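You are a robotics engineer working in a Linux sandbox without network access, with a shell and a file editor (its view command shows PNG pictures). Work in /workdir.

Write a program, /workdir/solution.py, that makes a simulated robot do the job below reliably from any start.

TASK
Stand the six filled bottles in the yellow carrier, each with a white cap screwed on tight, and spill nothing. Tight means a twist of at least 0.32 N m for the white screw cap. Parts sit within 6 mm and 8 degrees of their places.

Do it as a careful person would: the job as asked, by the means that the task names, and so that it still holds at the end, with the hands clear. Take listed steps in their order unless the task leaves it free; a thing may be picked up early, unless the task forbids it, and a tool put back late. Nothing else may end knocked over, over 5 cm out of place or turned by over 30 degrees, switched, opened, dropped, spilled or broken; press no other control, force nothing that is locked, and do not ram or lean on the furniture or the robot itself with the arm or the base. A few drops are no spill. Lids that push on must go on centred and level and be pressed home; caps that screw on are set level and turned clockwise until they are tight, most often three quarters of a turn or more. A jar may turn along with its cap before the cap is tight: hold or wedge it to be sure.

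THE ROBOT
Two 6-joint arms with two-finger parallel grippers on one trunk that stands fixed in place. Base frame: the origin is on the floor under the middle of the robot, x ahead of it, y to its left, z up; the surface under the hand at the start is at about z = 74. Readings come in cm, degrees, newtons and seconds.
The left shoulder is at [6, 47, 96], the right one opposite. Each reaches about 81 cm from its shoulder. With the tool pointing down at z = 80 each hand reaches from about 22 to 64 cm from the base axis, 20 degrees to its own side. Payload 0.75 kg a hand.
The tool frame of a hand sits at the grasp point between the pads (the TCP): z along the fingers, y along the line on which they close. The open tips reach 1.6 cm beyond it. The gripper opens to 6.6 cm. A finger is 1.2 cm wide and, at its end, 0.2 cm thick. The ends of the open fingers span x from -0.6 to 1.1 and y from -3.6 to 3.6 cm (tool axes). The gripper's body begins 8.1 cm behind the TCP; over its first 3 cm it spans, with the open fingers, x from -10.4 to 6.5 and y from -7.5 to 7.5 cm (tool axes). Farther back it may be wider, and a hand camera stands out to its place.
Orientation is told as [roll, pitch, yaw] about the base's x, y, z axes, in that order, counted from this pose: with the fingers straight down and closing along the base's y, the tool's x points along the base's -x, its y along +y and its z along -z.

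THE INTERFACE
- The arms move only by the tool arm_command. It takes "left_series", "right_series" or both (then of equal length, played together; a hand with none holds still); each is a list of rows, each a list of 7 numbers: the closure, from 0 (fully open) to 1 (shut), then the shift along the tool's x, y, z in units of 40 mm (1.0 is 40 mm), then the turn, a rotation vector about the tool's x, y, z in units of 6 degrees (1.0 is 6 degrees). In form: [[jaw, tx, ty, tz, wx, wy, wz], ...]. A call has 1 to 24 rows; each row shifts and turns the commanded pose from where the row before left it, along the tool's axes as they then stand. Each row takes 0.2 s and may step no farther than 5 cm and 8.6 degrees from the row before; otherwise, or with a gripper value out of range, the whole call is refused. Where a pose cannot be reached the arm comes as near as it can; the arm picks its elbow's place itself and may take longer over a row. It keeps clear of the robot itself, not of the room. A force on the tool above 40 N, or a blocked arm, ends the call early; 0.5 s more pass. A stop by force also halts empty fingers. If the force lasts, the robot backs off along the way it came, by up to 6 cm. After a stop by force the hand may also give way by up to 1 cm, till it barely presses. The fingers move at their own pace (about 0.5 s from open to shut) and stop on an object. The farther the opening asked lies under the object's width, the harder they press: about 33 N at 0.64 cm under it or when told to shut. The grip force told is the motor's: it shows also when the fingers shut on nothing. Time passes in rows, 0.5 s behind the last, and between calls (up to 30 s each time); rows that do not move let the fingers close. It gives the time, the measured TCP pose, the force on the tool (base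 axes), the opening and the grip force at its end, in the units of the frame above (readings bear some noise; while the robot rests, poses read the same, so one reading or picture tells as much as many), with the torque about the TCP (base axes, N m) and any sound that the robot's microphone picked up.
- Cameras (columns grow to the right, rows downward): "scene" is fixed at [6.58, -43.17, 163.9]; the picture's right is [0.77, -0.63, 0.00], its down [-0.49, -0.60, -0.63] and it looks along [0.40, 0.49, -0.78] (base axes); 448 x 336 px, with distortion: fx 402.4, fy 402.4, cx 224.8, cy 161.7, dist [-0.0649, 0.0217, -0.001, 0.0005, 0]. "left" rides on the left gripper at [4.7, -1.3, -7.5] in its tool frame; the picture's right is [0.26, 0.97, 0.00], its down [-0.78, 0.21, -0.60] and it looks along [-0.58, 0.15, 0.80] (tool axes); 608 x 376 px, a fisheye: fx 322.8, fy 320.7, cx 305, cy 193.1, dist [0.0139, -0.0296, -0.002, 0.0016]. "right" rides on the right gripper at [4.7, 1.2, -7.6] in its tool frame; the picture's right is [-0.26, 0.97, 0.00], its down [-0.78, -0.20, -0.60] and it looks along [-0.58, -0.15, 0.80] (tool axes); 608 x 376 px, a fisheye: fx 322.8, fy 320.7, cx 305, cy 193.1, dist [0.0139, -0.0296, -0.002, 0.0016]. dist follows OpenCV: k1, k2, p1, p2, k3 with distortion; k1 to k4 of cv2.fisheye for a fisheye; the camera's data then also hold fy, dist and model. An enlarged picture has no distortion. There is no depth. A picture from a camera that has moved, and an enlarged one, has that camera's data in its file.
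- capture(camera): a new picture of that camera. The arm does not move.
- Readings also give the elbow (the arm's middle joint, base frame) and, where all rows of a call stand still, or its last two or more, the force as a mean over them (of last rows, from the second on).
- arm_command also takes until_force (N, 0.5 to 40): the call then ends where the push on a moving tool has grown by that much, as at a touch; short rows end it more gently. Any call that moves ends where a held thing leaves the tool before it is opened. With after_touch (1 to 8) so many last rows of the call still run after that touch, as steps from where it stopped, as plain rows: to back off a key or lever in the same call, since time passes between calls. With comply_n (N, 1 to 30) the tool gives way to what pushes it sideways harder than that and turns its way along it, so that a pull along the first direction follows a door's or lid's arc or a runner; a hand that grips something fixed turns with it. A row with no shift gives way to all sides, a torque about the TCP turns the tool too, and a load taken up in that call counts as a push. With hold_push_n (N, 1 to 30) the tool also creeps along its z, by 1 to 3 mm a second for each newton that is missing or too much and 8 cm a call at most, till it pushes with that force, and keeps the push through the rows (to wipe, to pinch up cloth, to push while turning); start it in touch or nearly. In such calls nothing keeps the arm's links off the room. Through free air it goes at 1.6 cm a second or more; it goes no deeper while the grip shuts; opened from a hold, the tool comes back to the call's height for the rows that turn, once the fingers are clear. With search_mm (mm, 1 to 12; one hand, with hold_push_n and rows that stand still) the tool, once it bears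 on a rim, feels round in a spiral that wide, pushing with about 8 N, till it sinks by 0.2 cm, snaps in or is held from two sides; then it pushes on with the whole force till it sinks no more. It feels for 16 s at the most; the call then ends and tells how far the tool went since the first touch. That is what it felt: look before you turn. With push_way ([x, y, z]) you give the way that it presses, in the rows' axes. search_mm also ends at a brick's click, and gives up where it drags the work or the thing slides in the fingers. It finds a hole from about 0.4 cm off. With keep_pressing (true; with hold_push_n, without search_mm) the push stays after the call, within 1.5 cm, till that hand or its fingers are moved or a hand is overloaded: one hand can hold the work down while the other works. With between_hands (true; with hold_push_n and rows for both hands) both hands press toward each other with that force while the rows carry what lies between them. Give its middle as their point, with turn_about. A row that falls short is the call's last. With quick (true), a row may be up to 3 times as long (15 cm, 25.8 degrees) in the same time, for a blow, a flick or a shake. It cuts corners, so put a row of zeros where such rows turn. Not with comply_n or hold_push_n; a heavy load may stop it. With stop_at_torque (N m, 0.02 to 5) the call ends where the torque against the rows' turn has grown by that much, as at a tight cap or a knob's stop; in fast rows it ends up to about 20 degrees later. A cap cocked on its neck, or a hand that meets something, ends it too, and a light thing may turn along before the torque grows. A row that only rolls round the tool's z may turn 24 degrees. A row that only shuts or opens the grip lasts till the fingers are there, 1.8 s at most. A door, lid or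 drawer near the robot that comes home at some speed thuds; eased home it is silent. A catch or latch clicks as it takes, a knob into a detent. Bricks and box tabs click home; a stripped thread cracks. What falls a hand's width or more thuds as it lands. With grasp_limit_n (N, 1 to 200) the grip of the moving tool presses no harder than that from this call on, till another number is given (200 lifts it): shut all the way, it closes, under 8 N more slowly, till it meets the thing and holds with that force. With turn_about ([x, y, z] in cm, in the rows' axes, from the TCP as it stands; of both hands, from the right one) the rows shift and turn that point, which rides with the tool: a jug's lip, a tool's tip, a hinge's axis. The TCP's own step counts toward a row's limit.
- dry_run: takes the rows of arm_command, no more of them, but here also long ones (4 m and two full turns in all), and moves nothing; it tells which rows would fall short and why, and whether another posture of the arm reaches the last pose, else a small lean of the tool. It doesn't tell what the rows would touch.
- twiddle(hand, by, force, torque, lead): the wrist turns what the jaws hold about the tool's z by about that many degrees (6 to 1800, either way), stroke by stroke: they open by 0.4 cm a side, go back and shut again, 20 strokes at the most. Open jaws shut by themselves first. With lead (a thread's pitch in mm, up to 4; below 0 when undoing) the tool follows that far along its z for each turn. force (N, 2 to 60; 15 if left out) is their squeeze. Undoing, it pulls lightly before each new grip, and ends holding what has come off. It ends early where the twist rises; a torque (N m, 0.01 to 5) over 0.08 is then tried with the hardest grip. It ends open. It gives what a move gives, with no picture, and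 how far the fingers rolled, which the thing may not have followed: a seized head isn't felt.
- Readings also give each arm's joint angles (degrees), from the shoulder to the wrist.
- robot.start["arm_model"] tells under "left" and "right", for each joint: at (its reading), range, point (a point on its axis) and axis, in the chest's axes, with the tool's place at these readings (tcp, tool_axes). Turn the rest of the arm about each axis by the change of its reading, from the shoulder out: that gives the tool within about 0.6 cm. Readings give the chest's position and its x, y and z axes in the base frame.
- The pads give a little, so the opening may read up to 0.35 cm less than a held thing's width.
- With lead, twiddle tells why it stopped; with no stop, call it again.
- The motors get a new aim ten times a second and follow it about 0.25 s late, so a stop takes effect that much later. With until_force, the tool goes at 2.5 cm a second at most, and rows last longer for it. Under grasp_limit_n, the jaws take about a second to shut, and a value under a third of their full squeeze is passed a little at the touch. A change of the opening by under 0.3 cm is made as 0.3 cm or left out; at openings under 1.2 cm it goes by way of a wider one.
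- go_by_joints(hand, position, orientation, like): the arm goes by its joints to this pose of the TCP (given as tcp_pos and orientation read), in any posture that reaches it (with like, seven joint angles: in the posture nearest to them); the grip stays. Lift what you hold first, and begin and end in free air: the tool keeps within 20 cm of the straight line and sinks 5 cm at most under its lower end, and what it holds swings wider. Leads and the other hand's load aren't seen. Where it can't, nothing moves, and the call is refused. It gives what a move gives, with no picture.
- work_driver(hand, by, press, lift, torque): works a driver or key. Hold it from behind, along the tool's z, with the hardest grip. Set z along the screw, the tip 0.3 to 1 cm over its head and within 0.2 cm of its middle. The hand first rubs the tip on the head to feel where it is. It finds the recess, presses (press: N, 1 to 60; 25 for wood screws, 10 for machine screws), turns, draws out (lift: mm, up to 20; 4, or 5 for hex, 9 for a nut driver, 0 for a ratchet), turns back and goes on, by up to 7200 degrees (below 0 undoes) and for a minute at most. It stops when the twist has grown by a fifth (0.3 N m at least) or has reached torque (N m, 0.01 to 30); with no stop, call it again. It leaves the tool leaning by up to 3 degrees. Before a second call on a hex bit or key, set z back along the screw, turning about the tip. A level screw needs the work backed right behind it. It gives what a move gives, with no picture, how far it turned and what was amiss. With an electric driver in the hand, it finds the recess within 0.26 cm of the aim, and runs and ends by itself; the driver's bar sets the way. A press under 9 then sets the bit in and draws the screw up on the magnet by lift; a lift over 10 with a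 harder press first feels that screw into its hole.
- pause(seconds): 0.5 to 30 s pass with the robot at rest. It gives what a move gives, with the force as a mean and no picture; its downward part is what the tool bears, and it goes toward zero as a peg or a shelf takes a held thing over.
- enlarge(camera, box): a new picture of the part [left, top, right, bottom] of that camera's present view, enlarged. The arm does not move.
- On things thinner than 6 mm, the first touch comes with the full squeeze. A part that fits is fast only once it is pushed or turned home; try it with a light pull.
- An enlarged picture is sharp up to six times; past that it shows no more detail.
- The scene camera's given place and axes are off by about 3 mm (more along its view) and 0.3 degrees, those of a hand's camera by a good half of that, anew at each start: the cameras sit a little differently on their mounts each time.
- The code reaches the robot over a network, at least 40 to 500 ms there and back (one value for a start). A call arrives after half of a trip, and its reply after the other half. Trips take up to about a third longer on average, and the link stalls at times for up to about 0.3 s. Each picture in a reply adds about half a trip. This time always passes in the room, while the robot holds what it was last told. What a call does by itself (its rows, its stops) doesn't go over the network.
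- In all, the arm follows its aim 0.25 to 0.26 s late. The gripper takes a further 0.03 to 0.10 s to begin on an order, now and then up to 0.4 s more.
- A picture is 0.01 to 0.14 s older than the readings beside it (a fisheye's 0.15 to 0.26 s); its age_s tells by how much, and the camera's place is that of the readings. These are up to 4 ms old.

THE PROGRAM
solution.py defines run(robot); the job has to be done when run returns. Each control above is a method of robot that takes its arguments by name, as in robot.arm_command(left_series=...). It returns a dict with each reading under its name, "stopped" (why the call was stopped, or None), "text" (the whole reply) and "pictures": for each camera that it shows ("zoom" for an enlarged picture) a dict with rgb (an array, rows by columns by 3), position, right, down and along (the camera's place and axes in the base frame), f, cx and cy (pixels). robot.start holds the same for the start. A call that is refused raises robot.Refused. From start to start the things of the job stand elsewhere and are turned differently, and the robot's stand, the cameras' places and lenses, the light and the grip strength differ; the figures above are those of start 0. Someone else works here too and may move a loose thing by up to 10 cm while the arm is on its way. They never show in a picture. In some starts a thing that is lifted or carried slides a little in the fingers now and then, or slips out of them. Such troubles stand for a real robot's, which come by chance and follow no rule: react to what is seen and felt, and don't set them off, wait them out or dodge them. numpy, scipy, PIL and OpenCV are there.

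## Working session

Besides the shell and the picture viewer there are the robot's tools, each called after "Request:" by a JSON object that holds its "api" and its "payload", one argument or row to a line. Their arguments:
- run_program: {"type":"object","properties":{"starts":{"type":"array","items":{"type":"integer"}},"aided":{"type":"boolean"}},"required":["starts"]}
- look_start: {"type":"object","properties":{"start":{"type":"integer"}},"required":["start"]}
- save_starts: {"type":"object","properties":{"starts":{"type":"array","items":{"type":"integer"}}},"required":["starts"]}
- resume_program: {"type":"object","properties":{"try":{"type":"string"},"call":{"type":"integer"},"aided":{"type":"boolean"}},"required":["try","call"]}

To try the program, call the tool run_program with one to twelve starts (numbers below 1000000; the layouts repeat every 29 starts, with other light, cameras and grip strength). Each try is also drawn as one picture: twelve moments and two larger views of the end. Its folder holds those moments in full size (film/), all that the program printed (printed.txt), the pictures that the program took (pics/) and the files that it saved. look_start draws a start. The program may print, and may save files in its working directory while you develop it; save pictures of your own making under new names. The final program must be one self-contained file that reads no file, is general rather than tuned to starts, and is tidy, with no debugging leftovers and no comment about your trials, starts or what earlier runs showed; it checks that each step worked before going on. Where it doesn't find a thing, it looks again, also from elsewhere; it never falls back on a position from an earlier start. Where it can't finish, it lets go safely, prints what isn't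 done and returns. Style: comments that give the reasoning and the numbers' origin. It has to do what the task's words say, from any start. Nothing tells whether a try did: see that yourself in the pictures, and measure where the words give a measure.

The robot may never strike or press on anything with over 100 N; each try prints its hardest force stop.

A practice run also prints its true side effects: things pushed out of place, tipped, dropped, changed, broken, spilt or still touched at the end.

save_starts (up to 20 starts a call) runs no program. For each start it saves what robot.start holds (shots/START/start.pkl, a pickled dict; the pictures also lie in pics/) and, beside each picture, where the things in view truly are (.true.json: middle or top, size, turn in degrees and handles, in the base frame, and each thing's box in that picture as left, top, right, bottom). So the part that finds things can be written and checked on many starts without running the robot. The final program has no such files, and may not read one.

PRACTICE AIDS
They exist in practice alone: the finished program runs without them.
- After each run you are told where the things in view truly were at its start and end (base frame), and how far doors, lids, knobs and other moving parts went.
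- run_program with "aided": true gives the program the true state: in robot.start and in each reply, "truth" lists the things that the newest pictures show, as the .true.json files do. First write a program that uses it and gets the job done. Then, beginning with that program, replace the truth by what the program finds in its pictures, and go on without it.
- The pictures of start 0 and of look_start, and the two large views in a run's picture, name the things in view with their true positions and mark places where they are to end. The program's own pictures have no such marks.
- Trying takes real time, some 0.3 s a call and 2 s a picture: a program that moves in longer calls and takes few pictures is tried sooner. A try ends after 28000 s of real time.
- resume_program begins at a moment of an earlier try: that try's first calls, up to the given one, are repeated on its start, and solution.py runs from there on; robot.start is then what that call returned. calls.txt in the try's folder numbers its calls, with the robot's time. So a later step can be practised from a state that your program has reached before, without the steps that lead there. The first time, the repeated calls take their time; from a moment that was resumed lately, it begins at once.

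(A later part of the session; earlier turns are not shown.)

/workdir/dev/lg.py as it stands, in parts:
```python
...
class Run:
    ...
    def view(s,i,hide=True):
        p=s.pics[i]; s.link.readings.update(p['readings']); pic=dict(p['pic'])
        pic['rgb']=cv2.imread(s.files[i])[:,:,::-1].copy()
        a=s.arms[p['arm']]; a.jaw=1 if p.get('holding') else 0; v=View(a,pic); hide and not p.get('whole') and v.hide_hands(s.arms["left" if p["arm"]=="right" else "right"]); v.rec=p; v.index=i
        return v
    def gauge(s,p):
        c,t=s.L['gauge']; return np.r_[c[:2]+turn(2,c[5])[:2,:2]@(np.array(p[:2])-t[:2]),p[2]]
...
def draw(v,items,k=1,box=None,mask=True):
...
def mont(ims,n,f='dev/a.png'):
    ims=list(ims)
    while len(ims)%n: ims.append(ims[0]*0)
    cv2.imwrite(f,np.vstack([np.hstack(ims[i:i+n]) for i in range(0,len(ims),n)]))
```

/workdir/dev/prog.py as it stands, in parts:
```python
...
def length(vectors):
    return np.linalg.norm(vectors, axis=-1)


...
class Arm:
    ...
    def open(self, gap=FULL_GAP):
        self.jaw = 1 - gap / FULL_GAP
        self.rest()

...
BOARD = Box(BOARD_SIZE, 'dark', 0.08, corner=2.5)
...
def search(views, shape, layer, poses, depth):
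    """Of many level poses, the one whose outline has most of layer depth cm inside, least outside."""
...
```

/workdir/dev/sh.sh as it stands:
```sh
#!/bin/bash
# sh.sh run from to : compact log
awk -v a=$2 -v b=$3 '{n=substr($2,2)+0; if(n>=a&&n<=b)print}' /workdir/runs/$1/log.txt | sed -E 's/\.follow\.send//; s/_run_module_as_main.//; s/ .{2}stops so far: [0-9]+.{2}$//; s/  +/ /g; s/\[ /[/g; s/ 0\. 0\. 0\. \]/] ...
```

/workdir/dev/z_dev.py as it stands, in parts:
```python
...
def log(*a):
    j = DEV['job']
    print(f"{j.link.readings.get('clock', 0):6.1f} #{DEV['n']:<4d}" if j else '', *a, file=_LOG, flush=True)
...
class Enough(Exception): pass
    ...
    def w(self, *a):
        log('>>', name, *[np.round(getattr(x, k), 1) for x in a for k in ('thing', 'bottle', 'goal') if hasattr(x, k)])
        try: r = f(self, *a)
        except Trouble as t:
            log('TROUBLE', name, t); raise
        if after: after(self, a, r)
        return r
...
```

View /workdir/dev/a.png

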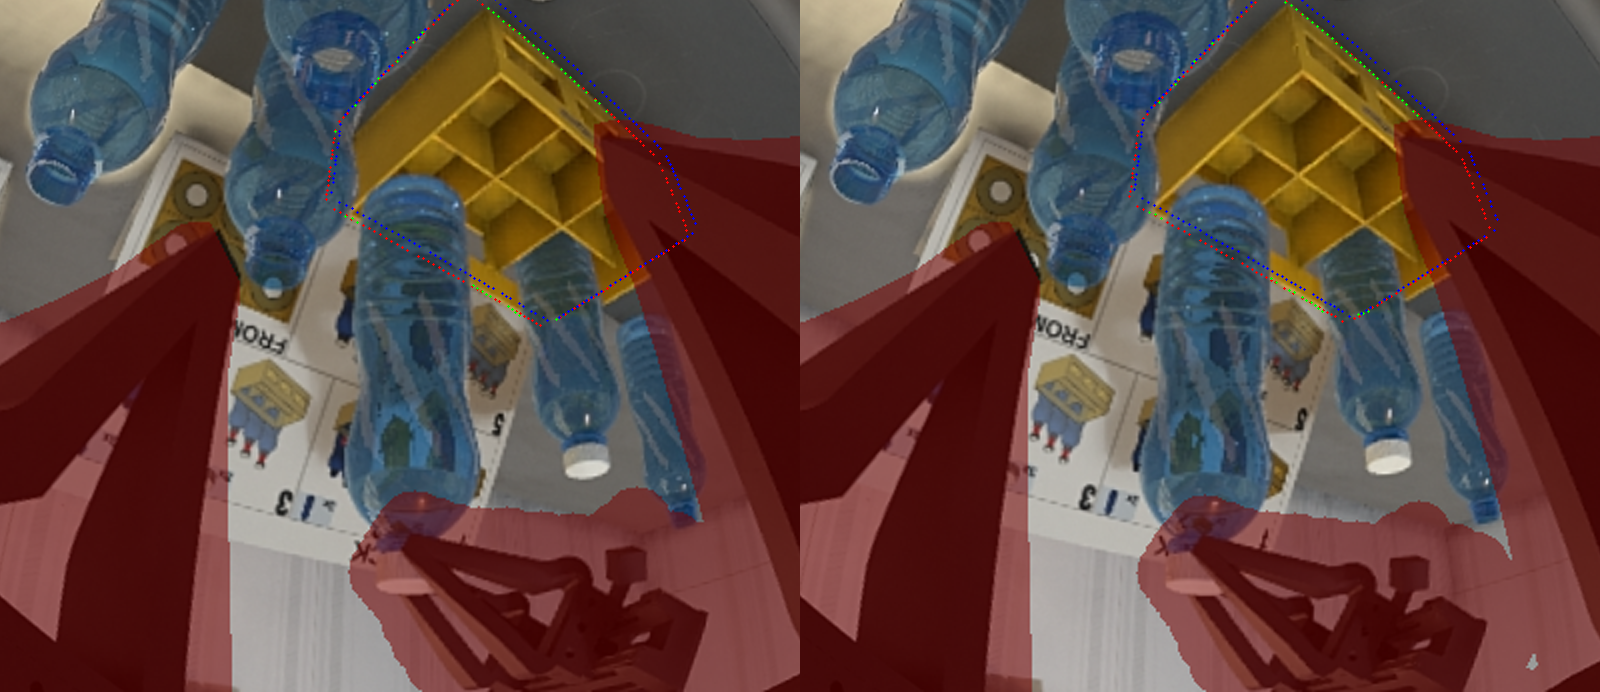

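```bash
cd /workdir; cat > dev/v2.py <<'E'
from lg import *
import sys
# list jumps of true things between looks
for name in sys.argv[1:]:
    R=Run(name); print('==',name)
    last={}
    for i,p in enumerate(R.pics):
        if not p['truth']: continue
        for t in p['truth']:
            if t['name'] in('bottle carrier',) or 'board' in t['name'] or 'leaf' in t['name']:
                c=np.array(t['centre']); k=t['name']
                if k in last and length(c-last[k][0])>0.3: print(k,last[k][1],'->',i,p['n'],p['tag'],last[k][0],c,t['yaw'])
                last[k]=(c,(i,p['n'],p['tag']))
E
python dev/v2.py 018_start0 018_start1 018_start4 018_start6 018_start7 018_start10; dev/sh.sh 018_start7 170 262 200 | grep -v CHECK
```

```text
== 018_start0
== 018_start1
== 018_start4
== 018_start6
== 018_start7
bottle carrier (29, 177, 'aim_at_cell.look_over.look_from') -> 30 194 carry.sight.approach [44.6 -4.  79.6] [45.5 -2.3 79.6] -91.0
bottle carrier (41, 298, 'aim_at_cell.look_over.look_from') -> 44 323 survey.sweep.look_from [45.5 -2.3 79.6] [46.1 -2.4 79.6] -89.0
== 018_start10
 335.7 #170 LOOK 28 aim_at_cell.look_over.look_from right
 335.7 #170 FIT carry.lower_into_cell.aim_at_cell CARRIER [44.39 -4.27 75. 0. 0. -0.12] moved [0.03 -0.04 0. 0. 0. -0.2 ] sup [0.8] 
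 335.7 #170 FIT carry.lower_into_cell.aim_at_cell CAPPED_BOTTLE [47.94 3.17 109.16 3.6 -3.67 0. ] moved [-0.01 0.03 0. 3.6 -3.67 0. ] sup [0.63] bottle [48.65 3.97 97.5 ] top 109.5 tilt 5 yaw 64.0
 335.7 #170 AIM (array([48.07, 2.99, 98.9 ]), array([46.57, 1.53, 109.15]))
 337.1 #171 line l 2 p [45.91 1.5 109.4 ] z [0.68 -0.34 -0.65] q [57. 21.8 67.5 -33.1 47.5 39.3] F [-2.5 2.7 -7. ] Tz -0.08 -0.01 gap 3.03 32.8
 338.0 #172 line l 1 p [46.49 1.99 109.51] z [0.69 -0.33 -0.64] q [56.3 21.8 67.3 -33.4 47.7 39.4] F [-1.3 3.9 -6.7] Tz -0.03 -0.02 gap 3.03 32.8
 338.9 #173 line l 1 p [46.07 1.55 109.58] z [0.69 -0.34 -0.64] q [57. 21.9 67.1 -33.7 47.8 39.8] F [1.9 -3.4 -3.4] Tz 0.01 -0.01 gap 3.0 32.8
 339.8 #174 line l 1 p [46.23 1.74 109.24] z [0.69 -0.33 -0.64] q [56.7 21.9 67.8 -33.9 47.3 40. ] F [1.8 -2.7 -5.7] Tz -0.03 -0.03 gap 3.0 32.9
 339.8 #174 >> aim_at_cell [42.1 19.2 98.4] [48. 3.1 98.9]
 340.9 #175 glide r 2 p [31.36 -10.71 110.32] z [0.23 0.19 -0.95] q [56.8 5.5 76.5 -3.3 80.4 4.5] F [2.5 2.1 0.9] Tz 0.02 -0.05 gap 6.59 0.1
 342.1 #177 LOOK 29 aim_at_cell.look_over.look_from right
 342.1 #177 FIT carry.lower_into_cell.aim_at_cell CARRIER [44.39 -4.3 75. 0. 0. -0.05] moved [-0. -0.03 0. 0. 0. 0.06] sup [0.77] 
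 342.1 #177 FIT carry.lower_into_cell.aim_at_cell CAPPED_BOTTLE [46.57 1.6 109.36 3.82 -3.79 0. ] moved [-0.07 0.06 0. 3.82 -3.79 0. ] sup [0.68] bottle [47.35 2.47 97.7 ] top 109.7 tilt 6 yaw 65.0
 342.1 #177 AIM (array([48.12, 2.93, 98.9 ]), array([46.58, 1.37, 109.36]))
 343.3 #178 line l 1 p [46.09 1.67 109.45] z [0.69 -0.33 -0.64] q [56.9 21.8 67.3 -33.7 47.8 39.8] F [-1.9 3.3 -6.8] Tz -0.04 0.0 gap 3.03 32.6
 345.2 #179 line l 6 p [46.1 1.43 106.42] z [0.69 -0.34 -0.64] q [57. 22.2 72.8 -36.8 42.2 44.8] F [0.3 -0.9 -4.3] Tz 0.05 0.05 gap 3.03 33.2
 347.3 #180 line l 7 p [46.29 1.68 102.52] z [0.69 -0.33 -0.64] q [56.9 23.6 78. -41.6 37.7 50.7] F [-0.1 -0.8 -4.2] Tz 0.05 -0.01 gap 3.03 33.3
 349.0 #181 line l 5 p [47.13 2.36 99.95] z [0.69 -0.35 -0.64] q [55.2 24.3 82. -43.5 32. 53.2] F [-0.9 -2. -3.4] Tz 0.08 -0.04 gap 3.03 33.0
 349.9 #182 line l 1 p [48.05 3.51 99.23] z [0.69 -0.33 -0.65] q [53.6 24.4 83. -43. 31.2 51.3] F [0.2 -0.4 -4.1] Tz -0.06 0.0 gap 3.03 33.1
 350.9 #183 line l 1 p [47.72 3.35 99.24] z [0.69 -0.33 -0.65] q [54.2 24.4 83. -43.8 31.9 51.9] F [-0.1 0.3 -6.7] Tz -0.03 0.03 gap 3.03 32.7
 351.7 #184 line l 1 p [47.75 3.16 99.56] z [0.69 -0.33 -0.65] q [54.2 24.4 82.4 -43.4 32. 51.9] F [-0.6 0.6 -7.3] Tz 0.01 0.0 gap 3.03 32.7
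 353.4 #185 line l 5 p [48.18 3.2 98.92] z [0.7 -0.34 -0.62] q [53.9 24.8 83.9 -47.4 29.4 56. ] F [0.2 1. 1.9] Tz 0.1 -0.01 gap 3.0 32.6
 354.5 #186 open.rest.send l 1 p [48.12 3.12 98.8 ] z [0.7 -0.34 -0.62] q [53.9 24.9 84. -47.4 29. 56. ] F [-0.8 1.7 0.3] Tz -0.05 0.0 gap 5.03 0.5
 356.8 #187 line l 8 p [43.89 5.05 102.56] z [0.7 -0.34 -0.62] q [57. 15.2 91.6 -47.9 32.6 57.8] F [2.7 -3.6 -0.4] Tz -0.07 -0.01 gap 5.0 0.0
 361.1 #188 glide l 18 p [29.98 40.17 122.56] z [0.31 -0.13 -0.94] q [14.6 -25.7 84.8 0. 100.2 14.4] F [0.5 -0.8 -1.6] Tz 0.02 -0.04 gap 5.0 0.0
 361.1 #189 TRUTH carried bottle [49.25 4.88 87.2 ] top 98.9 tilt 0 yaw 66.0 | ew cap [49.25 4.88 98.5 ] top 99.2 tilt 0 yaw 68.0
 361.1 #189 >> step
 361.1 #189 >> carry [49.3 13.3 98.4] [44.3 15.1 98.4]
 366.1 #190 glide l 14 p [44.07 13.98 105.23] z [0.78 -0.14 -0.61] q [54.4 5.4 100.3 -54.4 42.5 73.9] F [0. 0.1 0.4] Tz 0.09 0.01 gap 5.0 0.0
 366.9 #191 open.rest.send l 1 p [44.08 13.96 105.11] z [0.78 -0.14 -0.61] q [54.4 5.4 100.5 -54.6 42.3 74.1] F [-0.3 -0.7 0.4] Tz 0.07 0.01 gap 5.0 0.0
 368.2 #192 glide l 3 p [44.47 14.18 102.3 ] z [0.76 -0.1 -0.64] q [54. 8.3 101.2 -55.4 42.3 74.5] F [-0.3 -0.1 0.9] Tz 0.0 0.02 gap 5.0 0.2
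 369.4 #194 LOOK 30 carry.sight.approach left
 369.4 #194 FIT _step2.carry.sight BOTTLE [49.41 13.24 98.5] moved [0.07 -0.03 0.1] sup [0.67] bottle [49.34 13.28 86.7 ] top 98.4 tilt 0 yaw -90.0
 371.6 #195 line l 6 p [48.81 13.49 98.24] z [0.76 -0.1 -0.64] q [50. 16.9 97. -58.6 36.9 76.3] F [-2. 1. -0.6] Tz 0.06 0.02 gap 5.0 0.1
 372.5 #196 line l 1 p [49.05 13.24 98.42] z [0.76 -0.11 -0.64] q [49.8 17.2 96.1 -57.6 36.7 74.8] F [-2.1 2.1 -0.7] Tz 0.07 0.02 gap 5.0 0.0
 374.8 #197 shut.rest.send l 2 {'grasp_limit_n': 19} p [49.17 13.21 98.44] z [0.76 -0.11 -0.64] q [49.6 17.3 96. -57.5 36.3 75. ] F [-0.9 2.2 -0.9] Tz -0.03 0.02 gap 2.48 16.9
 376.5 #198 line l 5 p [48.65 13.46 100.22] z [0.74 -0.09 -0.66] q [49.9 15.7 94. -52.3 40.2 68.8] F [1. -0.3 -6.9] Tz -0.05 0.0 gap 2.48 17.1
 377.4 #199 line l 1 p [48.88 13.18 100.83] z [0.76 -0.11 -0.65] q [49.9 15.4 93.8 -53.2 39.3 70.2] F [2.4 -2.9 -4.9] Tz 0.05 0.03 gap 2.48 16.3
 379.3 #200 carry l 6 p [43.89 15.18 100.82] z [0.76 -0.14 -0.64] q [53.3 6.5 106.9 -58.8 37.6 77.3] F [2.4 -3. -5.6] Tz 0.04 0.0 gap 2.48 16.7
 380.6 #201 line l 3 p [43.8 15.31 99.49] z [0.76 -0.14 -0.63] q [53.2 7.3 108.7 -61.8 36.1 80.8] F [-0.2 -0.2 -4.3] Tz 0.05 0.01 gap 2.48 16.7
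 381.5 #202 line l 1 p [43.63 15.24 98.82] z [0.75 -0.13 -0.65] q [53.2 7.8 108.7 -60.5 35.9 79.3] F [-2.3 1.6 -5. ] Tz 0.06 -0.02 gap 2.48 16.4
 383.2 #203 line l 5 p [44.17 14.84 98.48] z [0.77 -0.15 -0.62] q [53.2 8.9 109.1 -65.5 34.4 84.4] F [0.4 -0.2 4.3] Tz 0.06 0.02 gap 2.48 16.7
 384.3 #204 open.rest.send l 1 p [44.06 14.79 98.07] z [0.76 -0.14 -0.63] q [53.3 9.3 109.2 -65.4 34.5 85.3] F [-0.4 0.6 0.6] Tz -0.05 0.02 gap 4.96 0.2
 386.6 #205 line l 8 p [39.51 15.72 101.92] z [0.77 -0.15 -0.63] q [58.5 0.2 113.1 -60.6 40.9 82. ] F [2.1 -1.8 1. ] Tz -0.04 -0.01 gap 4.96 0.0
 390.3 #206 glide l 15 p [29.85 40. 122.42] z [0.31 -0.12 -0.94] q [15.6 -26. 85.3 -0.5 99.9 15.4] F [-0.2 0.9 -1.4] Tz 0.04 0.0 gap 4.96 0.1
 390.3 #207 TRUTH carried bottle [44.44 14.77 86.7 ] top 98.4 tilt 0 yaw -92.0 | ew cap [49.25 4.88 98.5 ] top 99.2 tilt 0 yaw 68.0
 390.3 #207 >> cap_bottle
 390.3 #207 >> take_cap [35.7 22.7 76.4]
 393.6 #208 glide l 12 p [36.69 22.1 106.18] z [0.42 -0.35 -0.84] q [39.9 -13.7 111.4 -2.3 47.5 -47.6] F [1.5 0. 0.9] Tz -0.03 0.0 gap 4.96 0.0
 395.0 #209 open.rest.send l 1 p [36.7 22.12 106.13] z [0.42 -0.35 -0.84] q [40. -13.7 111.5 -2.5 47.5 -47.6] F [0.7 0.1 1. ] Tz -0.02 0.01 gap 4.55 0.1
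 396.2 #211 LOOK 31 cap_bottle.take_cap.approach left
 399.4 #212 glide l 11 p [35.7 22.34 83.06] z [-0. -0.01 -1. ] q [40.6 19.6 111. -2.5 47.7 -46.7] F [-1.6 1.3 0.6] Tz 0.03 0.01 gap 4.55 0.0
 400.6 #214 LOOK 32 cap_bottle.take_cap.approach left
 400.6 #214 FIT _step2.cap_bottle.take_cap CAP [35.76 22.68 76.35] moved [0.05 -0.01 0.] sup [0.9] ew cap [35.72 22.66 75.7 ] top 76.3 tilt 0 yaw -107.0
 402.4 #215 line l 4 p [35.75 22.64 78.4 ] z [-0. -0. -1.] q [40.4 25.8 112.4 -2.7 40.3 -46.7] F [1. -0.2 1.3] Tz 0.01 -0.03 gap 4.55 0.1
 403.5 #216 line l 2 p [35.77 22.67 76.82] z [0. 0.01 -1. ] q [40.6 28.1 112.4 -3.5 38.1 -46.3] F [-0.5 -0.5 2.2] Tz 0.01 -0.01 gap 4.59 0.0
 405.3 #217 shut.rest.send l 2 {'grasp_limit_n': 200} p [35.38 22.55 76.79] z [-0. 0.01 -1. ] q [41.1 28. 112.7 -3.5 38.2 -46.3] F [-3.3 1.8 8.8] Tz -0.03 -0.01 gap 3.0 33.3
 407.4 #218 line l 7 p [36. 23. 82.75] z [0. -0.01 -1. ] q [39.8 19.7 111.6 -2.9 46.9 -46.9] F [0.7 0.5 -2. ] Tz -0.02 0.0 gap 3.0 32.6
 412.9 #219 glide l 24 p [35.43 33.08 115.89] z [0.38 -0.21 -0.9 ] q [25.2 -21.4 97.1 -0.9 77.1 65. ] F [0.5 -1.2 -1.9] Tz 0.01 0.0 gap 3.0 33.0
 416.2 #220 glide l 13 p [29.83 40.24 122.27] z [0.31 -0.13 -0.94] q [14.4 -26.3 85.9 0.3 99.7 149.7] F [0.7 -0.8 -1.5] Tz 0.05 0.0 gap 3.0 32.6
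 416.2 #220 >> hold [44.3 15.1 98.4]
 417.9 #221 glide r 5 p [27.76 1.67 109.9 ] z [0.26 0.2 -0.94] q [68.9 27. 45.9 -7.8 89.6 15. ] F [-1.4 -3.1 -2.7] Tz 0.03 0.03 gap 6.59 0.1
 419.1 #223 LOOK 33 locate.look_over.look_from right
 419.1 #223 FIT cap_bottle.hold.locate BOTTLE [44.53 14.77 98.4] moved [0.28 -0.35 0.] sup [0.64] bottle [44.44 14.77 86.7 ] top 98.4 tilt 0 yaw -92.0
 423.7 #224 glide r 18 p [38.52 10.72 110.61] z [0.9 0.43 0.04] q [72.8 35.1 68.7 -103. 49.3 125.1] F [-0.2 0.5 0.7] Tz -0.08 0.02 gap 6.59 0.1
 424.6 #225 open.rest.send r 1 p [38.51 10.73 110.58] z [0.9 0.43 0.04] q [72.8 35.1 68.7 -103. 49.3 125. ] F [0. 0. 0.5] Tz -0.08 0.0 gap 6.59 0.1
 425.8 #227 LOOK 34 cap_bottle.hold.approach right
 428.8 #228 glide r 10 p [38.73 12.02 89.76] z [0.89 0.42 -0.18] q [72.9 52.9 69. -102.8 49. 124.8] F [-0.1 -1.7 1. ] Tz 0.03 0.04 gap 6.59 0.1
 429.9 #230 LOOK 35 cap_bottle.hold.approach right
 429.9 #230 FIT _step2.cap_bottle.hold BOTTLE [44.36 14.68 98.38] moved [-0.17 -0.09 -0.02] sup [0.46] bottle [44.44 14.77 86.7 ] top 98.4 tilt 0 yaw -92.0
 431.2 #231 line r 1 p [38.6 11.98 89.75] z [0.89 0.42 -0.17] q [73.1 53. 69.2 -103.3 49.4 125.7] F [1.6 3.7 -2. ] Tz 0.09 0.0 gap 6.59 0.2
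 433.1 #232 line r 6 p [43.86 14.24 89.33] z [0.89 0.42 -0.17] q [68.6 61.9 51.8 -98.9 43.9 115.7] F [-1.7 -4.4 1.6] Tz -0.03 0.0 gap 6.59 0.0
 434.0 #233 line r 1 p [43.77 14.49 88.89] z [0.89 0.42 -0.17] q [68.7 62.7 50.8 -98.5 43.7 115.5] F [-1.2 -4.1 1.2] Tz -0.07 0.0 gap 6.59 0.0
 435.6 #234 shut.rest.send r 2 {'grasp_limit_n': 19} p [43.86 14.51 88.83] z [0.89 0.42 -0.17] q [68.7 63. 50.3 -98.1 43.7 114.7] F [-2.3 -4.4 0.8] Tz 0.12 0.0 gap 5.03 16.6
 435.6 #235 TRUTH held bottle [44.44 14.87 86.7 ] top 98.4 tilt 0 yaw -91.0 | ew cap [49.25 4.88 98.5 ] top 99.2 tilt 0 yaw 68.0
 435.6 #235 >> set_cap
 438.7 #236 glide l 11 p [43.38 16.1 103.3 ] z [-0.01 0.02 -1. ] q [40.9 27.2 57. -3.5 95.8 147.8] F [-1.4 2. -1.2] Tz 0.03 -0.01 gap 3.0 33.0
 439.6 #237 line l 1 p [43.79 16.63 104.11] z [-0. 0.01 -1. ] q [40. 26.3 56.8 -3.4 95.7 147.6] F [0.4 -1.8 -0.5] Tz 0.02 -0.02 gap 3.0 32.9
 440.8 #239 LOOK 36 _step2.cap_bottle.set_cap left
 440.8 #239 FIT _step2.cap_bottle.set_cap BORE [44.35 14.98 98.4] moved [-0.01 0.3 0.] sup [0.77] bottle [44.44 14.87 86.7 ] top 98.4 tilt 0 yaw -91.0
 440.8 #239 FIT _step2.cap_bottle.set_cap HELD_CAP [43.79 16.51 103.68] moved [0.01 -0.13 -0.03] sup [0.51] ew cap [43.93 16.47 103.1 ] top 103.8 tilt 0 yaw 87.0
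 442.4 #240 line l 3 p [44.27 15.1 102.04] z [-0. -0. -1.] q [40.9 29.1 56.2 -2.9 93.3 148.2] F [-2.8 2.8 -0.9] Tz -0.01 0.0 gap 3.0 32.8
 443.7 #241 line l 3 p [44.45 15.01 101.08] z [0. -0. -1.] q [40.9 29.1 58. -3.1 91.1 148.3] F [2.9 -2.1 2.1] Tz 0.0 -0.05 gap 3.0 33.0
 444.6 #242 line l 1 p [44.37 15.05 100.6 ] z [-0. -0. -1.] q [40.9 29.1 58.9 -3. 90.4 148.2] F [4.1 -3.2 1.3] Tz -0.02 -0.02 gap 3.0 33.6
 445.5 #243 line l 1 p [44.26 15.16 100.71] z [-0.01 0.01 -1. ] q [40.9 29.1 58.7 -3.1 91.1 148.3] F [-0.2 0.7 -2.2] Tz -0.03 -0.04 gap 3.0 33.5
 446.4 #244 line l 1 p [44.32 15.15 100.91] z [0. 0.01 -1. ] q [41. 29. 58.5 -3.4 91.1 148.4] F [-0.1 -0.2 -1.3] Tz 0.03 -0.05 gap 3.0 33.8
 447.7 #245 line l 3 p [44.43 15.03 99.99] z [0. -0.01 -1. ] q [40.8 28.9 60.5 -2.9 88.7 148.4] F [3. -3.4 1.1] Tz 0.02 -0.04 gap 3.0 32.2
 450.0 #246 set_cap.rest.send l 8 {'hold_push_n': 5} p [44.34 15. 99.41] z [0.01 -0.02 -1. ] q [40.9 28.3 62.7 -2.8 86.6 148.5] F [1.2 -1.3 5.7] Tz 0.04 -0.09 gap 3.0 33.3
 450.0 #247 TRUTH set bottle [44.54 14.87 86.7 ] top 98.4 tilt 0 yaw -91.0 | ew cap [44.44 14.87 98.3 ] top 99.0 tilt 1 yaw 88.0
 450.0 #247 >> screw
 455.2 #248 screw.roll.send l 21 {'hold_push_n': 5, 'stop_at_torque': 0.15} p [44.31 14.81 99.14] z [0.02 -0.04 -1. ] q [40.8 27.7 64.2 -2.1 84.6 -91.4] F [-0.1 -1.6 9.8] Tz 0.02 -0.08 gap 3.0 33.2
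 458.5 #249 screw.roll.send l 13 {'hold_push_n': 5, 'stop_at_torque': 0.15} p [44.28 14.96 99.06] z [0.02 -0.03 -1. ] q [40.8 27.5 64.6 -2.4 84.5 -165.1] F [-1.1 0.8 4.7] Tz 0.06 -0.07 gap 3.0 33.0
 459.6 #250 open.rest.send l 1 p [44.48 15.1 99.02] z [0.02 -0.03 -1. ] q [40.5 27.6 64.5 -2.4 84.4 -165.4] F [-0.2 -0.3 1.1] Tz 0.0 0.0 gap 4.59 0.0
 462.5 #251 wind_back.roll.send l 11 p [44.52 15.19 98.74] z [0.02 -0.02 -1. ] q [40.5 27.8 64.8 -2.7 84.2 74.4] F [-0.2 0.1 0.5] Tz -0.05 -0.04 gap 4.59 0.2
 463.4 #252 line l 1 p [44.19 14.86 98.04] z [-0.01 0.01 -1. ] q [41.2 30. 62.4 -3.1 87.1 75.2] F [-3.4 3.6 -0.9] Tz -0.04 -0.02 gap 4.59 0.1
 464.3 #253 line l 1 p [44.36 14.97 98.74] z [-0.01 0.01 -1. ] q [41.1 29.7 61.5 -3.4 87.9 75. ] F [-0.1 -0.4 -1.8] Tz 0.03 0.01 gap 4.59 0.1
 465.2 #254 line l 1 p [44.36 14.97 99.23] z [-0. -0. -1.] q [40.9 29.1 61.5 -2.9 87.7 74.9] F [4. -3.8 0.9] Tz 0.08 0.01 gap 4.59 0.1
 466.1 #255 line l 1 p [44.36 14.96 99.18] z [0. -0. -1.] q [41. 29.1 61.7 -3.2 87.5 75. ] F [3. -2.5 0.5] Tz 0.0 0.03 gap 4.59 0.0
 467.4 #256 shut.rest.send l 2 {'grasp_limit_n': 200} p [44.27 14.92 99.16] z [0.01 -0. -1. ] q [41.2 28.9 62.1 -3.2 87.2 75.1] F [4.3 -4.1 0.2] Tz -0.02 -0.01 gap 3.03 32.3
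 469.3 #257 screw.roll.send l 24 {'hold_push_n': 5, 'stop_at_torque': 0.15} p [44.22 14.96 99.14] z [0.01 -0.01 -1. ] q [41.2 28.1 63.4 -3.3 86. 48.3] F [-0.8 1.8 -1.2] Tz -0.31 0.23 gap 3.03 32.7 ['s
 470.6 #258 screw.tighten.send l 3 p [44.22 14.94 99.14] z [0.02 -0.01 -1. ] q [41.2 28.2 63.3 -3.4 86. 47.9] F [-0.4 1.1 0.8] Tz 0.02 -0.11 gap 3.03 33.3
 471.9 #259 screw.tighten.send l 3 p [44.22 14.95 99.14] z [0.01 -0.01 -1. ] q [41.2 28.2 63.3 -3.2 86.1 46.8] F [-0.2 -1.7 -0.4] Tz 0.3 -0.29 gap 3.0 32.8
 473.2 #260 screw.tighten.send l 3 p [44.26 14.91 99.13] z [0.02 -0.01 -1. ] q [41.1 28.2 63.4 -3.1 85.8 44.1] F [0.3 -2.1 1.5] Tz 0.35 -0.36 gap 3.0 33.3
 474.5 #261 screw.tighten.send l 3 p [44.26 14.91 99.13] z [0.02 -0.01 -1. ] q [41.2 28.2 63.3 -3.2 85.9 41.5] F [-0.8 -0.5 0.2] Tz 0.36 -0.36 gap 3.0 33.0
 475.8 #262 screw.tighten.send l 3 p [44.27 14.92 99.13] z [0.02 -0.01 -1. ] q [41.2 28.2 63.3 -3.3 85.8 38.5] F [-0.1 -1.9 -0.7] Tz 0.41 -0.4 gap 3.0 32.8
```

```bash
cd /workdir; dev/sh.sh 018_start7 150 169 210 | grep -v CHECK; echo ...; dev/sh.sh 018_start7 849 870 230 | grep -v CHECK; echo ...; dev/sh.sh 018_start7 1034 1070 200 | grep -v CHECK
```

```text
 293.2 #150 TRUTH screwed bottle [42.13 19.07 86.7 ] top 98.5 tilt 1 yaw 75.0 | ew cap [42.23 19.07 98.1 ] top 98.8 tilt 1 yaw 76.0
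 294.4 #151 open.rest.send l 1 p [42.19 19.06 99.05] z [0.01 -0.01 -1. ] q [38.8 19.3 77.6 -3.2 80.8 6.4] F [-0.5 0.4 0.2] Tz -0.02 -0.01 gap 4.59 0.0
 296.7 #152 line l 8 p [42.14 19.11 104.17] z [-0. 0.01 -1. ] q [38.9 19.6 67.4 -3.3 91.9 6.4] F [-2.3 1.5 -2.3] Tz 0.01 0.01 gap 4.59 0.1
 299.4 #153 glide l 10 p [29.92 40.07 122.59] z [0.32 -0.13 -0.94] q [14.9 -26.3 85.4 0. 99.4 15.4] F [1.5 -0.5 1.7] Tz -0.01 -0.01 gap 4.59 0.1
 300.5 #154 open.rest.send r 1 p [41.65 18.74 88.72] z [0.75 0.64 -0.17] q [68. 63.3 50. -109.8 29.5 121.8] F [0.8 2.8 -1. ] Tz -0.08 0.01 gap 6.59 0.1
 302.8 #155 line r 8 p [37.08 14.91 89.67] z [0.75 0.64 -0.18] q [71.2 51.1 73.1 -120.6 37. 136.7] F [1.3 3.7 -2.3] Tz 0.04 0.01 gap 6.59 0.1
 308.3 #156 glide r 24 p [47.93 -32.68 121.61] z [0.77 -0.35 -0.53] q [38.2 -2.5 81. -50. 73.6 66.1] F [1.9 1.6 1.1] Tz 0.05 -0.01 gap 6.59 0.0
 311.6 #157 glide r 13 p [29.67 -41.39 122.5 ] z [0.35 0.07 -0.93] q [13.7 -27.1 85.5 1. 99.8 14.1] F [1. 0.8 1.9] Tz -0.04 0.03 gap 6.59 0.0
 311.6 #157 >> stow
 311.6 #157 >> carry [42.1 19.2 98.4] [48. 3.1 98.9]
 314.8 #158 glide l 12 p [36.91 21.09 104.35] z [0.74 -0.27 -0.61] q [53.3 -15.4 125.4 -54.2 31.8 68.9] F [0.5 -1. 0.8] Tz 0.04 -0.02 gap 4.59 0.1
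 315.9 #159 open.rest.send l 1 p [36.9 21.11 104.32] z [0.74 -0.27 -0.61] q [53.4 -15.3 125.4 -54.4 31.9 69. ] F [0.9 -0.2 1.3] Tz -0.02 -0.04 gap 4.96 0.0
 317.0 #160 glide l 2 p [37.32 20.87 102.1 ] z [0.73 -0.23 -0.65] q [53.2 -11.8 125.2 -54.8 32.2 68.8] F [-2. 0.8 -1.6] Tz -0.04 0.02 gap 4.96 0.1
 318.2 #162 LOOK 27 carry.sight.approach left
 318.2 #162 FIT stow.carry.sight CAPPED_BOTTLE [42.05 19.06 98.57] moved [-0.08 -0.12 0.17] sup [0.6] bottle [41.93 19.07 86.7 ] top 98.4 tilt 0 yaw 75.0
 320.2 #163 line l 5 p [41.65 19.19 98.41] z [0.73 -0.22 -0.64] q [49.2 -1. 121.3 -63.8 25.8 76.9] F [-2. 2.3 0.4] Tz 0.04 0.01 gap 4.96 0.0
 322.0 #164 shut.rest.send l 2 {'grasp_limit_n': 200} p [41.75 19.07 98.45] z [0.73 -0.23 -0.64] q [49.2 -0.8 121.3 -64.8 25.4 78.1] F [-1.2 1.2 -0.1] Tz 0.09 -0.01 gap 3.0 32.6
 325.9 #165 line l 16 p [41.62 19.45 109.6 ] z [0.72 -0.22 -0.66] q [48.7 -8.2 106. -37.4 41.8 45.5] F [1.5 -0.8 -7.9] Tz -0.01 -0.02 gap 3.0 32.5
 326.8 #166 line l 1 p [41.62 19.15 109.76] z [0.73 -0.24 -0.64] q [48.9 -8.5 106.8 -38.7 40. 47.2] F [2.4 -2.3 -3.9] Tz 0.04 -0.04 gap 3.0 32.8
 331.3 #167 carry l 19 p [47.54 3.34 109.04] z [0.69 -0.33 -0.65] q [54.2 20.7 69.8 -31.9 45.4 37. ] F [-3.1 3.9 -6.1] Tz -0.03 -0.03 gap 3.0 33.1
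 331.3 #167 >> aim_at_cell [42.1 19.2 98.4] [48. 3.1 98.9]
 334.5 #168 glide r 12 p [31.69 -10.53 109.78] z [0.22 0.18 -0.96] q [56.4 6.5 76.1 -3.1 80.4 4.2] F [-2.1 -2.5 -1.1] Tz 0.01 -0.01 gap 6.59 0.1
...
1577.5 #849 glide l 1 p [29.9 39.94 122.44] z [0.31 -0.14 -0.94] q [14.9 -26.3 85.6 0.4 99.3 15.5] F [1.2 -0.7 -0.1] Tz -0.01 0.02 gap 6.59 0.1 ['stops so far: 1']
1577.5 #849 STOCK False [46.12 -2.59 75. 0. 0. 0.87] bottles [[53.3, 26.5, 98.4]] capped 0 filled [1, 3, 4, 5] caps [[53.9, -20.2, 76.4]]
1577.5 #849 >> step
1577.5 #849 >> take_cap [53.9 -20.2 76.4]
1587.1 #850 glide r 11 p [53.38 -21.79 103.94] z [0.53 0.4 -0.75] q [24.5 10.3 90.3 14.9 38.2 -31.2] F [0.5 0.1 1.4] Tz 0.02 -0.02 gap 6.59 0.0 ['stops so far: 1']
1588.2 #851 open.rest.send r 1 p [53.36 -21.71 103.74] z [0.52 0.4 -0.75] q [24.5 10.5 90.3 15.2 38.3 -31.8] F [0.4 1.2 0.7] Tz 0.02 0.02 gap 4.59 0.1 ['stops so far: 1']
1589.4 #853 LOOK 133 _step2.take_cap.approach right
1592.4 #854 glide r 10 p [52.58 -21.98 82.77] z [0.23 0.26 -0.94] q [24.8 33.1 89.7 14.5 38.3 -30.9] F [-2.5 -1.1 0.1] Tz -0.01 -0.01 gap 4.59 0.0 ['stops so far: 1']
1593.5 #856 LOOK 134 _step2.take_cap.approach right
1593.5 #856 FIT _step2.take_cap CAP [53.88 -20.2 76.35] moved [-0.02 -0.03 0.] sup [0.87] ew cap [53.98 -20.12 75.7 ] top 76.3 tilt 0 yaw 23.0
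1595.5 #857 line r 4 p [53.06 -20.83 78.47] z [0.23 0.26 -0.94] q [25.7 39.5 87.5 15.5 34.3 -31.6] F [-2.7 -2.3 0.1] Tz 0.01 0.01 gap 4.59 0.1 ['stops so far: 1']
1596.6 #858 line r 2 p [53.55 -20.49 77.08] z [0.22 0.26 -0.94] q [25.7 42.2 85.4 15.8 34.1 -31.7] F [-2.7 -1.3 0.9] Tz 0.0 0.02 gap 4.59 0.1 ['stops so far: 1']
1597.9 #859 shut.rest.send r 2 {'grasp_limit_n': 200} p [53.77 -20.36 77.11] z [0.22 0.26 -0.94] q [25.7 42.4 84.9 15.8 34.1 -31.8] F [-2.9 -1.3 1.9] Tz 0.03 -0.04 gap 3.0 32.8 ['stops so far: 1']
1599.8 #860 line r 6 p [52.19 -22.13 82.27] z [0.22 0.26 -0.94] q [24.7 33.3 90.3 14.7 38.3 -31.4] F [2.6 0.9 -1.1] Tz 0.01 0.02 gap 3.0 33.5 ['stops so far: 1']
1599.8 #860 >> put_cap [27.3 -3.2 76.4]
1603.7 #861 glide r 16 p [28.12 -4.95 106.64] z [0.15 0.68 -0.72] q [55.6 -2.2 102. 24.9 39.6 -63.1] F [1. 2.9 0.2] Tz -0.06 0.02 gap 3.0 33.5 ['stops so far: 1']
1604.9 #863 LOOK 135 _step2.put_cap.approach right
1608.1 #864 glide r 11 p [28.2 -5.2 83.68] z [-0.07 0.36 -0.93] q [55. 25.4 102. 26.4 39.1 -64.4] F [-1. -1.6 14.7] Tz 0.04 -0.04 gap 3.07 32.8 ['stops so far: 1']
1609.3 #866 LOOK 136 _step2.put_cap.approach right
1611.0 #867 line r 4 p [25.85 -1.56 83.72] z [-0.08 0.4 -0.92] q [59.7 27.5 98.8 27.3 37.1 -64.9] F [-6. -6.4 16. ] Tz -0.17 0.0 gap 3.07 33.0 ['stops so far: 2, the hardest at 51 N', 'stopped in row 4 (right hand): the force on t
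1611.0 #867 TROUBLE put_cap the right arm was stopped: stopped in row 4 (right hand): the force on the tool passed its limit at 51 N (the readings are from after the stop)
1611.0 #867 TROUBLE step the right arm was stopped: stopped in row 4 (right hand): the force on the tool passed its limit at 51 N (the readings are from after the stop)
1611.0 #867 >> survey
1616.7 #868 glide r 24 p [31.35 -39.91 121.49] z [0.34 0.1 -0.94] q [15.1 -24.6 85.9 2.1 97.1 8.8] F [-0.1 0.3 -1.4] Tz 0.01 0.0 gap 3.11 33.0 ['stops so far: 2, the hardest at 51 N']
1617.8 #869 glide r 2 p [30.02 -42.13 122.33] z [0.34 0.06 -0.94] q [11.8 -26.4 85.1 1. 100.4 13.2] F [0.8 0.4 -1.8] Tz -0.01 0.0 gap 3.11 32.4 ['stops so far: 2, the hardest at 51 N']
1618.7 #870 open.rest.send l 1 p [29.77 39.96 122.73] z [0.32 -0.14 -0.94] q [15.1 -26.5 85.3 0.2 99.4 15.5] F [0.8 0.6 1. ] Tz 0.0 0.01 gap 6.59 0.2 ['stops so far: 2, the hardest at 51 N']
...
1967.5 #1034 glide l 1 p [29.91 40.02 122.61] z [0.31 -0.14 -0.94] q [14.6 -25.8 84.9 0.6 100.1 14.8] F [0.1 0.6 -0.2] Tz -0.03 -0.03 gap 6.59 0.1 ['stops so far: 2, the hardest at 51 N']
1967.5 #1034 STOCK False [46.24 -2.55 75. 0. 0. 0.84] bottles [[53.5, 26.5, 98.4]] capped 0 filled [1, 3, 4, 5] caps [[25.8, -33.5, 76.4]]
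1967.5 #1034 >> step
1967.5 #1034 >> carry [53.5 26.5 98.4] [26.9 -1.1 98.4]
1977.3 #1035 glide l 15 p [50.13 30.61 104.78] z [0.49 -0.62 -0.62] q [7.9 -0.2 108.2 50.4 42.2 -80.5] F [0.1 0.4 2. ] Tz -0.06 -0.01 gap 6.59 0.0 ['stops so far: 2, the hardest at 51 N']
1978.6 #1036 open.rest.send l 1 p [50.1 30.62 104.57] z [0.49 -0.62 -0.62] q [7.9 -0.2 108.5 50.6 42. -80.9] F [1.7 -0.4 1. ] Tz -0.09 -0.01 gap 5.14 0.1 ['stops so far: 2, the hardest at 51 N']
1979.7 #1037 glide l 2 p [50.42 30.64 102.16] z [0.45 -0.62 -0.64] q [7.7 2.9 108.5 51. 42.4 -81.3] F [-0.9 0.5 0.5] Tz 0.05 0.0 gap 5.14 0.1 ['stops so far: 2, the hardest at 51 N']
1980.9 #1039 LOOK 180 carry.sight.approach left
1980.9 #1039 FIT _step2.carry.sight BOTTLE [53.58 26.47 98.55] moved [0.1 -0.04 0.15] sup [0.73] bottle [53.52 26.48 86.7 ] top 98.4 tilt 0 yaw 64.0
1983.1 #1040 line l 6 p [53.31 26.73 98.45] z [0.46 -0.61 -0.65] q [13. 11.7 104.2 54. 35.7 -82.3] F [-2. 0.2 0.5] Tz -0.1 -0.02 gap 5.14 0.0 ['stops so far: 2, the hardest at 51 N']
1985.4 #1041 shut.rest.send l 2 {'grasp_limit_n': 19} p [53.49 26.63 98.49] z [0.46 -0.62 -0.64] q [13. 11.9 104.1 55. 35.5 -83.2] F [-1.5 0.3 0.2] Tz -0.02 0.01 gap 2.48 17.0 ['stops so far: 2, the h
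1987.1 #1042 line l 5 p [53.05 27.15 100.4 ] z [0.44 -0.6 -0.66] q [12.7 9.8 102.1 48. 38.9 -75.3] F [0.1 -1. -7. ] Tz 0.03 0.03 gap 2.44 16.3 ['stops so far: 2, the hardest at 51 N']
1988.0 #1043 line l 1 p [53.25 26.86 100.88] z [0.46 -0.62 -0.64] q [12.7 9.7 102.1 50.3 38.3 -77.7] F [4.1 -0.8 -5.6] Tz -0.05 0.0 gap 2.44 16.7 ['stops so far: 2, the hardest at 51 N']
1993.5 #1044 carry l 24 p [32.19 10.61 100.8 ] z [0.08 -0.77 -0.64] q [41.9 -1.5 116.9 54.7 37.1 -84.2] F [-3.1 3. -6.7] Tz 0.02 0.03 gap 2.44 16.8 ['stops so far: 2, the hardest at 51 N']
1996.3 #1045 carry l 11 p [26.69 -0.61 100.65] z [-0.08 -0.76 -0.64] q [56.6 10.8 101.1 49.9 37.4 -76.2] F [-1.9 4.2 -5.4] Tz 0.05 0.04 gap 2.41 17.3 ['stops so far: 2, the hardest at 51 N']
1997.5 #1046 line l 2 p [26.92 -0.93 99.49] z [-0.09 -0.77 -0.64] q [56.4 12.3 101.4 52.4 36.5 -79.6] F [-0.4 0.9 -3.3] Tz -0.02 0.01 gap 2.41 17.2 ['stops so far: 2, the hardest at 51 N']
1998.3 #1047 line l 1 p [26.97 -0.71 99.02] z [-0.08 -0.77 -0.64] q [56.3 12.4 102.3 53.4 36. -81.1] F [1.1 -1.6 -4.4] Tz 0.02 0.0 gap 2.41 17.1 ['stops so far: 2, the hardest at 51 N']
2000.0 #1048 line l 5 p [26.98 -0.93 98.28] z [-0.07 -0.78 -0.63] q [56.5 13. 103.6 56.8 34. -84.5] F [-1.3 0.9 5. ] Tz -0.03 0.01 gap 2.41 17.4 ['stops so far: 2, the hardest at 51 N']
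2001.1 #1049 open.rest.send l 1 p [26.94 -0.89 97.83] z [-0.07 -0.77 -0.63] q [56.6 13.3 103.8 57. 33.8 -86.2] F [1. -0.4 1.3] Tz -0.05 -0.01 gap 5.0 0.4 ['stops so far: 2, the hardest at 51 N']
2003.4 #1050 line l 8 p [27.72 3.87 101.79] z [-0.07 -0.77 -0.63] q [51.4 4.4 107.9 52.5 40.1 -83.3] F [1.8 -3. -0.2] Tz 0.05 -0.01 gap 5.0 0.1 ['stops so far: 2, the hardest at 51 N']
2008.5 #1051 glide l 22 p [29.84 40.13 122.39] z [0.3 -0.13 -0.95] q [15. -25.8 85.1 -0.2 100.4 15.6] F [-0.9 0.7 -2.4] Tz 0.0 -0.02 gap 5.0 0.0 ['stops so far: 2, the hardest at 51 N']
2008.5 #1052 TRUTH carried bottle [21.66 -1.46 81.3 ] top 88.1 tilt 73 yaw 92.0 | ew cap [42.16 -2.63 98.5 ] top 99.2 tilt 0 yaw 139.0
2008.5 #1052 >> cap_bottle
2008.5 #1052 >> take_cap [25.8 -33.5 76.4]
2014.1 #1053 glide r 23 p [27.18 -32.88 105.79] z [0.62 0.43 -0.65] q [31.9 -51.1 142.4 4.4 38.5 -136.2] F [-0.1 0.3 1.4] Tz 0.03 0.0 gap 6.59 0.0 ['stops so far: 2, the hardest at 51 N']
2015.2 #1054 open.rest.send r 1 p [27.1 -32.76 105.76] z [0.62 0.43 -0.65] q [32.6 -51.1 142.5 3.7 38.5 -135.8] F [1.1 -0.2 0.8] Tz -0.02 -0.04 gap 4.59 0.1 ['stops so far: 2, the hardest at 51 N']
2016.4 #1056 LOOK 181 cap_bottle.take_cap.approach right
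2019.6 #1057 glide r 11 p [25.86 -33.44 82.6 ] z [-0.01 -0. -1. ] q [33.6 -0.7 142.2 2.2 37.9 -133.6] F [-1. -1.4 -0.3] Tz -0.02 -0.01 gap 4.59 0.1 ['stops so far: 2, the hardest at 51 N']
2020.8 #1059 LOOK 182 cap_bottle.take_cap.approach right
2020.8 #1059 FIT _step2.cap_bottle.take_cap CAP [25.72 -33.41 76.35] moved [-0.09 0.06 0.] sup [0.86] ew cap [25.9 -33.46 75.7 ] top 76.3 tilt 0 yaw 156.0
2022.4 #1060 line r 3 p [25.72 -33.44 78.48] z [-0.01 0. -1. ] q [33.7 7.8 144. 2.5 27.5 -134.3] F [0.8 0.2 2.1] Tz 0.02 0.0 gap 4.59 0.0 ['stops so far: 2, the hardest at 51 N']
2023.7 #1061 line r 3 p [25.68 -33.35 76.73] z [0. -0. -1.] q [34.3 11.8 144.2 1.5 23.1 -132.7] F [0. 0.5 1.1] Tz -0.02 -0.01 gap 4.59 0.2 ['stops so far: 2, the hardest at 51 N']
2025.0 #1062 shut.rest.send r 2 {'grasp_limit_n': 200} p [25.65 -33.37 76.7 ] z [-0. -0.01 -1. ] q [34.3 11.9 144.2 1.5 23.2 -132.8] F [0. -0.5 2.4] Tz -0.02 -0.02 gap 3.03 33.7 ['stops so far: 2, the
2027.1 #1063 line r 7 p [25.8 -33.37 82.96] z [0.01 0. -1. ] q [34.2 -1.8 142.5 1.6 37.9 -132.6] F [-0.3 0.4 -1.7] Tz -0.03 -0.01 gap 3.03 33.0 ['stops so far: 2, the hardest at 51 N']
2030.8 #1064 glide r 15 p [30.47 -40.93 121.61] z [0.31 0.06 -0.95] q [14.7 -24.9 85.3 0.5 100.3 -151.2] F [-1.6 -1. -1.9] Tz 0.0 -0.02 gap 3.03 33.5 ['stops so far: 2, the hardest at 51 N']
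2030.8 #1064 >> hold [26.9 -1.1 98.4]
2034.1 #1065 glide l 13 p [22.04 10.95 109.25] z [0.05 -0.15 -0.99] q [66.6 0.7 84.1 -1.8 84.6 -20.6] F [-0.1 0.1 1. ] Tz 0.0 -0.01 gap 5.0 0.1 ['stops so far: 2, the hardest at 51 N']
2035.2 #1067 LOOK 183 locate.look_over.look_from left
2035.2 #1067 FIT cap_bottle.hold.locate BOTTLE [27.6 -1.08 98.4] moved [0.73 0.06 0.] sup [0.04] bottle [21.56 -1.46 81.3 ] top 88.1 tilt 73 yaw 92.0
2035.2 #1067 TROUBLE hold the bottle is not where it was
2036.7 #1068 open.rest.send l 1 p [22.04 10.95 109.15] z [0.04 -0.15 -0.99] q [66.6 0.7 84.2 -1.9 84.5 -20.6] F [-1. 0.4 1. ] Tz 0.01 -0.03 gap 6.59 0.1 ['stops so far: 2, the hardest at 51 N']
2039.0 #1069 line l 8 p [21.95 12.08 114.62] z [0.04 -0.14 -0.99] q [65.9 0.9 73.4 -1.6 95.7 -21.1] F [-1.9 1.8 -2.7] Tz 0.01 0.0 gap 6.59 0.0 ['stops so far: 2, the hardest at 51 N']
2042.0 #1070 glide l 12 p [29.68 39.89 122.65] z [0.31 -0.13 -0.94] q [15.6 -26.1 84.9 -0.1 100.3 15.5] F [1.8 -1.5 2.2] Tz 0.0 0.01 gap 6.59 0.1 ['stops so far: 2, the hardest at 51 N']
2042.0 #1070 TROUBLE cap_bottle the bottle is not where it was
2042.0 #1070 TROUBLE step the bottle is not where it was
2042.0 #1070 >> survey
```

```bash
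cd /workdir; ls -la --time-style=full-iso runs/018_start7/pics | sed -n '4,8p;$p'; python - <<'E'
import re
t=[(int(m.group(1)),l[:90]) for l in open('/workdir/runs/018_start7/log.txt') for m in [re.search(r' (\d+)s$',l.strip())] if m]
t.sort(reverse=True); print(t[:5], sum(a for a,_ in t))
E
head -5 runs/018_start7/calls.txt; ls runs/018_start7 runs/018_start7/film
```

```text
-rw-r--r-- 1 agent agent    270 1970-01-01 00:00:00.000000000 +0000 000_left.json
-rw-r--r-- 1 agent agent 335764 1970-01-01 00:00:00.000000000 +0000 000_left.png
-rw-r--r-- 1 agent agent    273 1970-01-01 00:00:00.000000000 +0000 000_right.json
-rw-r--r-- 1 agent agent 314734 1970-01-01 00:00:00.000000000 +0000 000_right.png
-rw-r--r-- 1 agent agent    272 1970-01-01 00:00:00.000000000 +0000 000_scene.json
-rw-r--r-- 1 agent agent 343130 1970-01-01 00:00:00.000000000 +0000 996_left.png
[(203, '2111.1 #1107   glide.follow.send r 24  p [ 30.2  -12.92 110.38] z [ 0.33  0.31 -0.89] q [5'), (176, '2008.5 #1051   glide.follow.send l 22  p [ 29.84  40.13 122.39] z [ 0.3  -0.13 -0.95] q [ '), (175, '2668.1 #1367   glide.follow.send l 24  p [ 26.99  -3.08 108.39] z [ 0.68 -0.14 -0.72] q [ '), (174, '2214.5 #1148   glide.follow.send r 8  p [ 39.34 -32.68 104.07] z [ 0.5   0.21 -0.84] q [ 2'), (173, '2014.1 #1053   glide.follow.send r 23  p [ 27.18 -32.88 105.79] z [ 0.62  0.43 -0.65] q [ ')] 12956
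1 2.6 s arm_command
2 5.5 s arm_command
3 9.0 s arm_command
4 10.2 s pause
5 10.4 s capture
runs/018_start7:
calls.txt
film
film.png
log.pkl
log.txt
pics
printed.txt
solution.py

runs/018_start7/film:
00_0s.png
01_81s.png
02_237s.png
03_413s.png
04_698s.png
05_837s.png
06_1151s.png
07_1353s.png
08_1655s.png
09_1937s.png
10_2351s.png
11_2716s.png
```

```bash
cd /workdir; cat > dev/v1.py <<'E'
from lg import *
for s in (0,1,4,6,7,10):
    R=Run(f'018_start{s}')
    p=R.pics[30]; names={}
    for q in R.pics:
        for t in q['truth'] or []: names.setdefault(t['name'],t)
    print(s,p['world']['board'],p['world']['carrier'],[(k,R.gauge(t['centre']),t['yaw']) for k,t in names.items() if 'bottle' not in k and 'cap' not in k])
R=Run('018_start7')
ims=[]
for i in (136,183):
    v=R.view(i); w=v.rec['world']
    ims.append(draw(v,[(BOARD,w['board'],(255,0,0))],1,mask=False))
ims+= [cv2.resize(cv2.imread('runs/018_start7/film/'+f),(608,376)) for f in ('08_1655s.png','10_2351s.png')]
mont(ims,2)
E
python dev/v1.py
```

```text
Traceback (most recent call last):
  File "/workdir/dev/v1.py", line 7, in <module>
    print(s,p['world']['board'],p['world']['carrier'],[(k,R.gauge(t['centre']),t['yaw']) for k,t in names.items() if 'bottle' not in k and 'cap' not in k])
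                                                                               ~^^^^^^^
KeyError: 'yaw'
```

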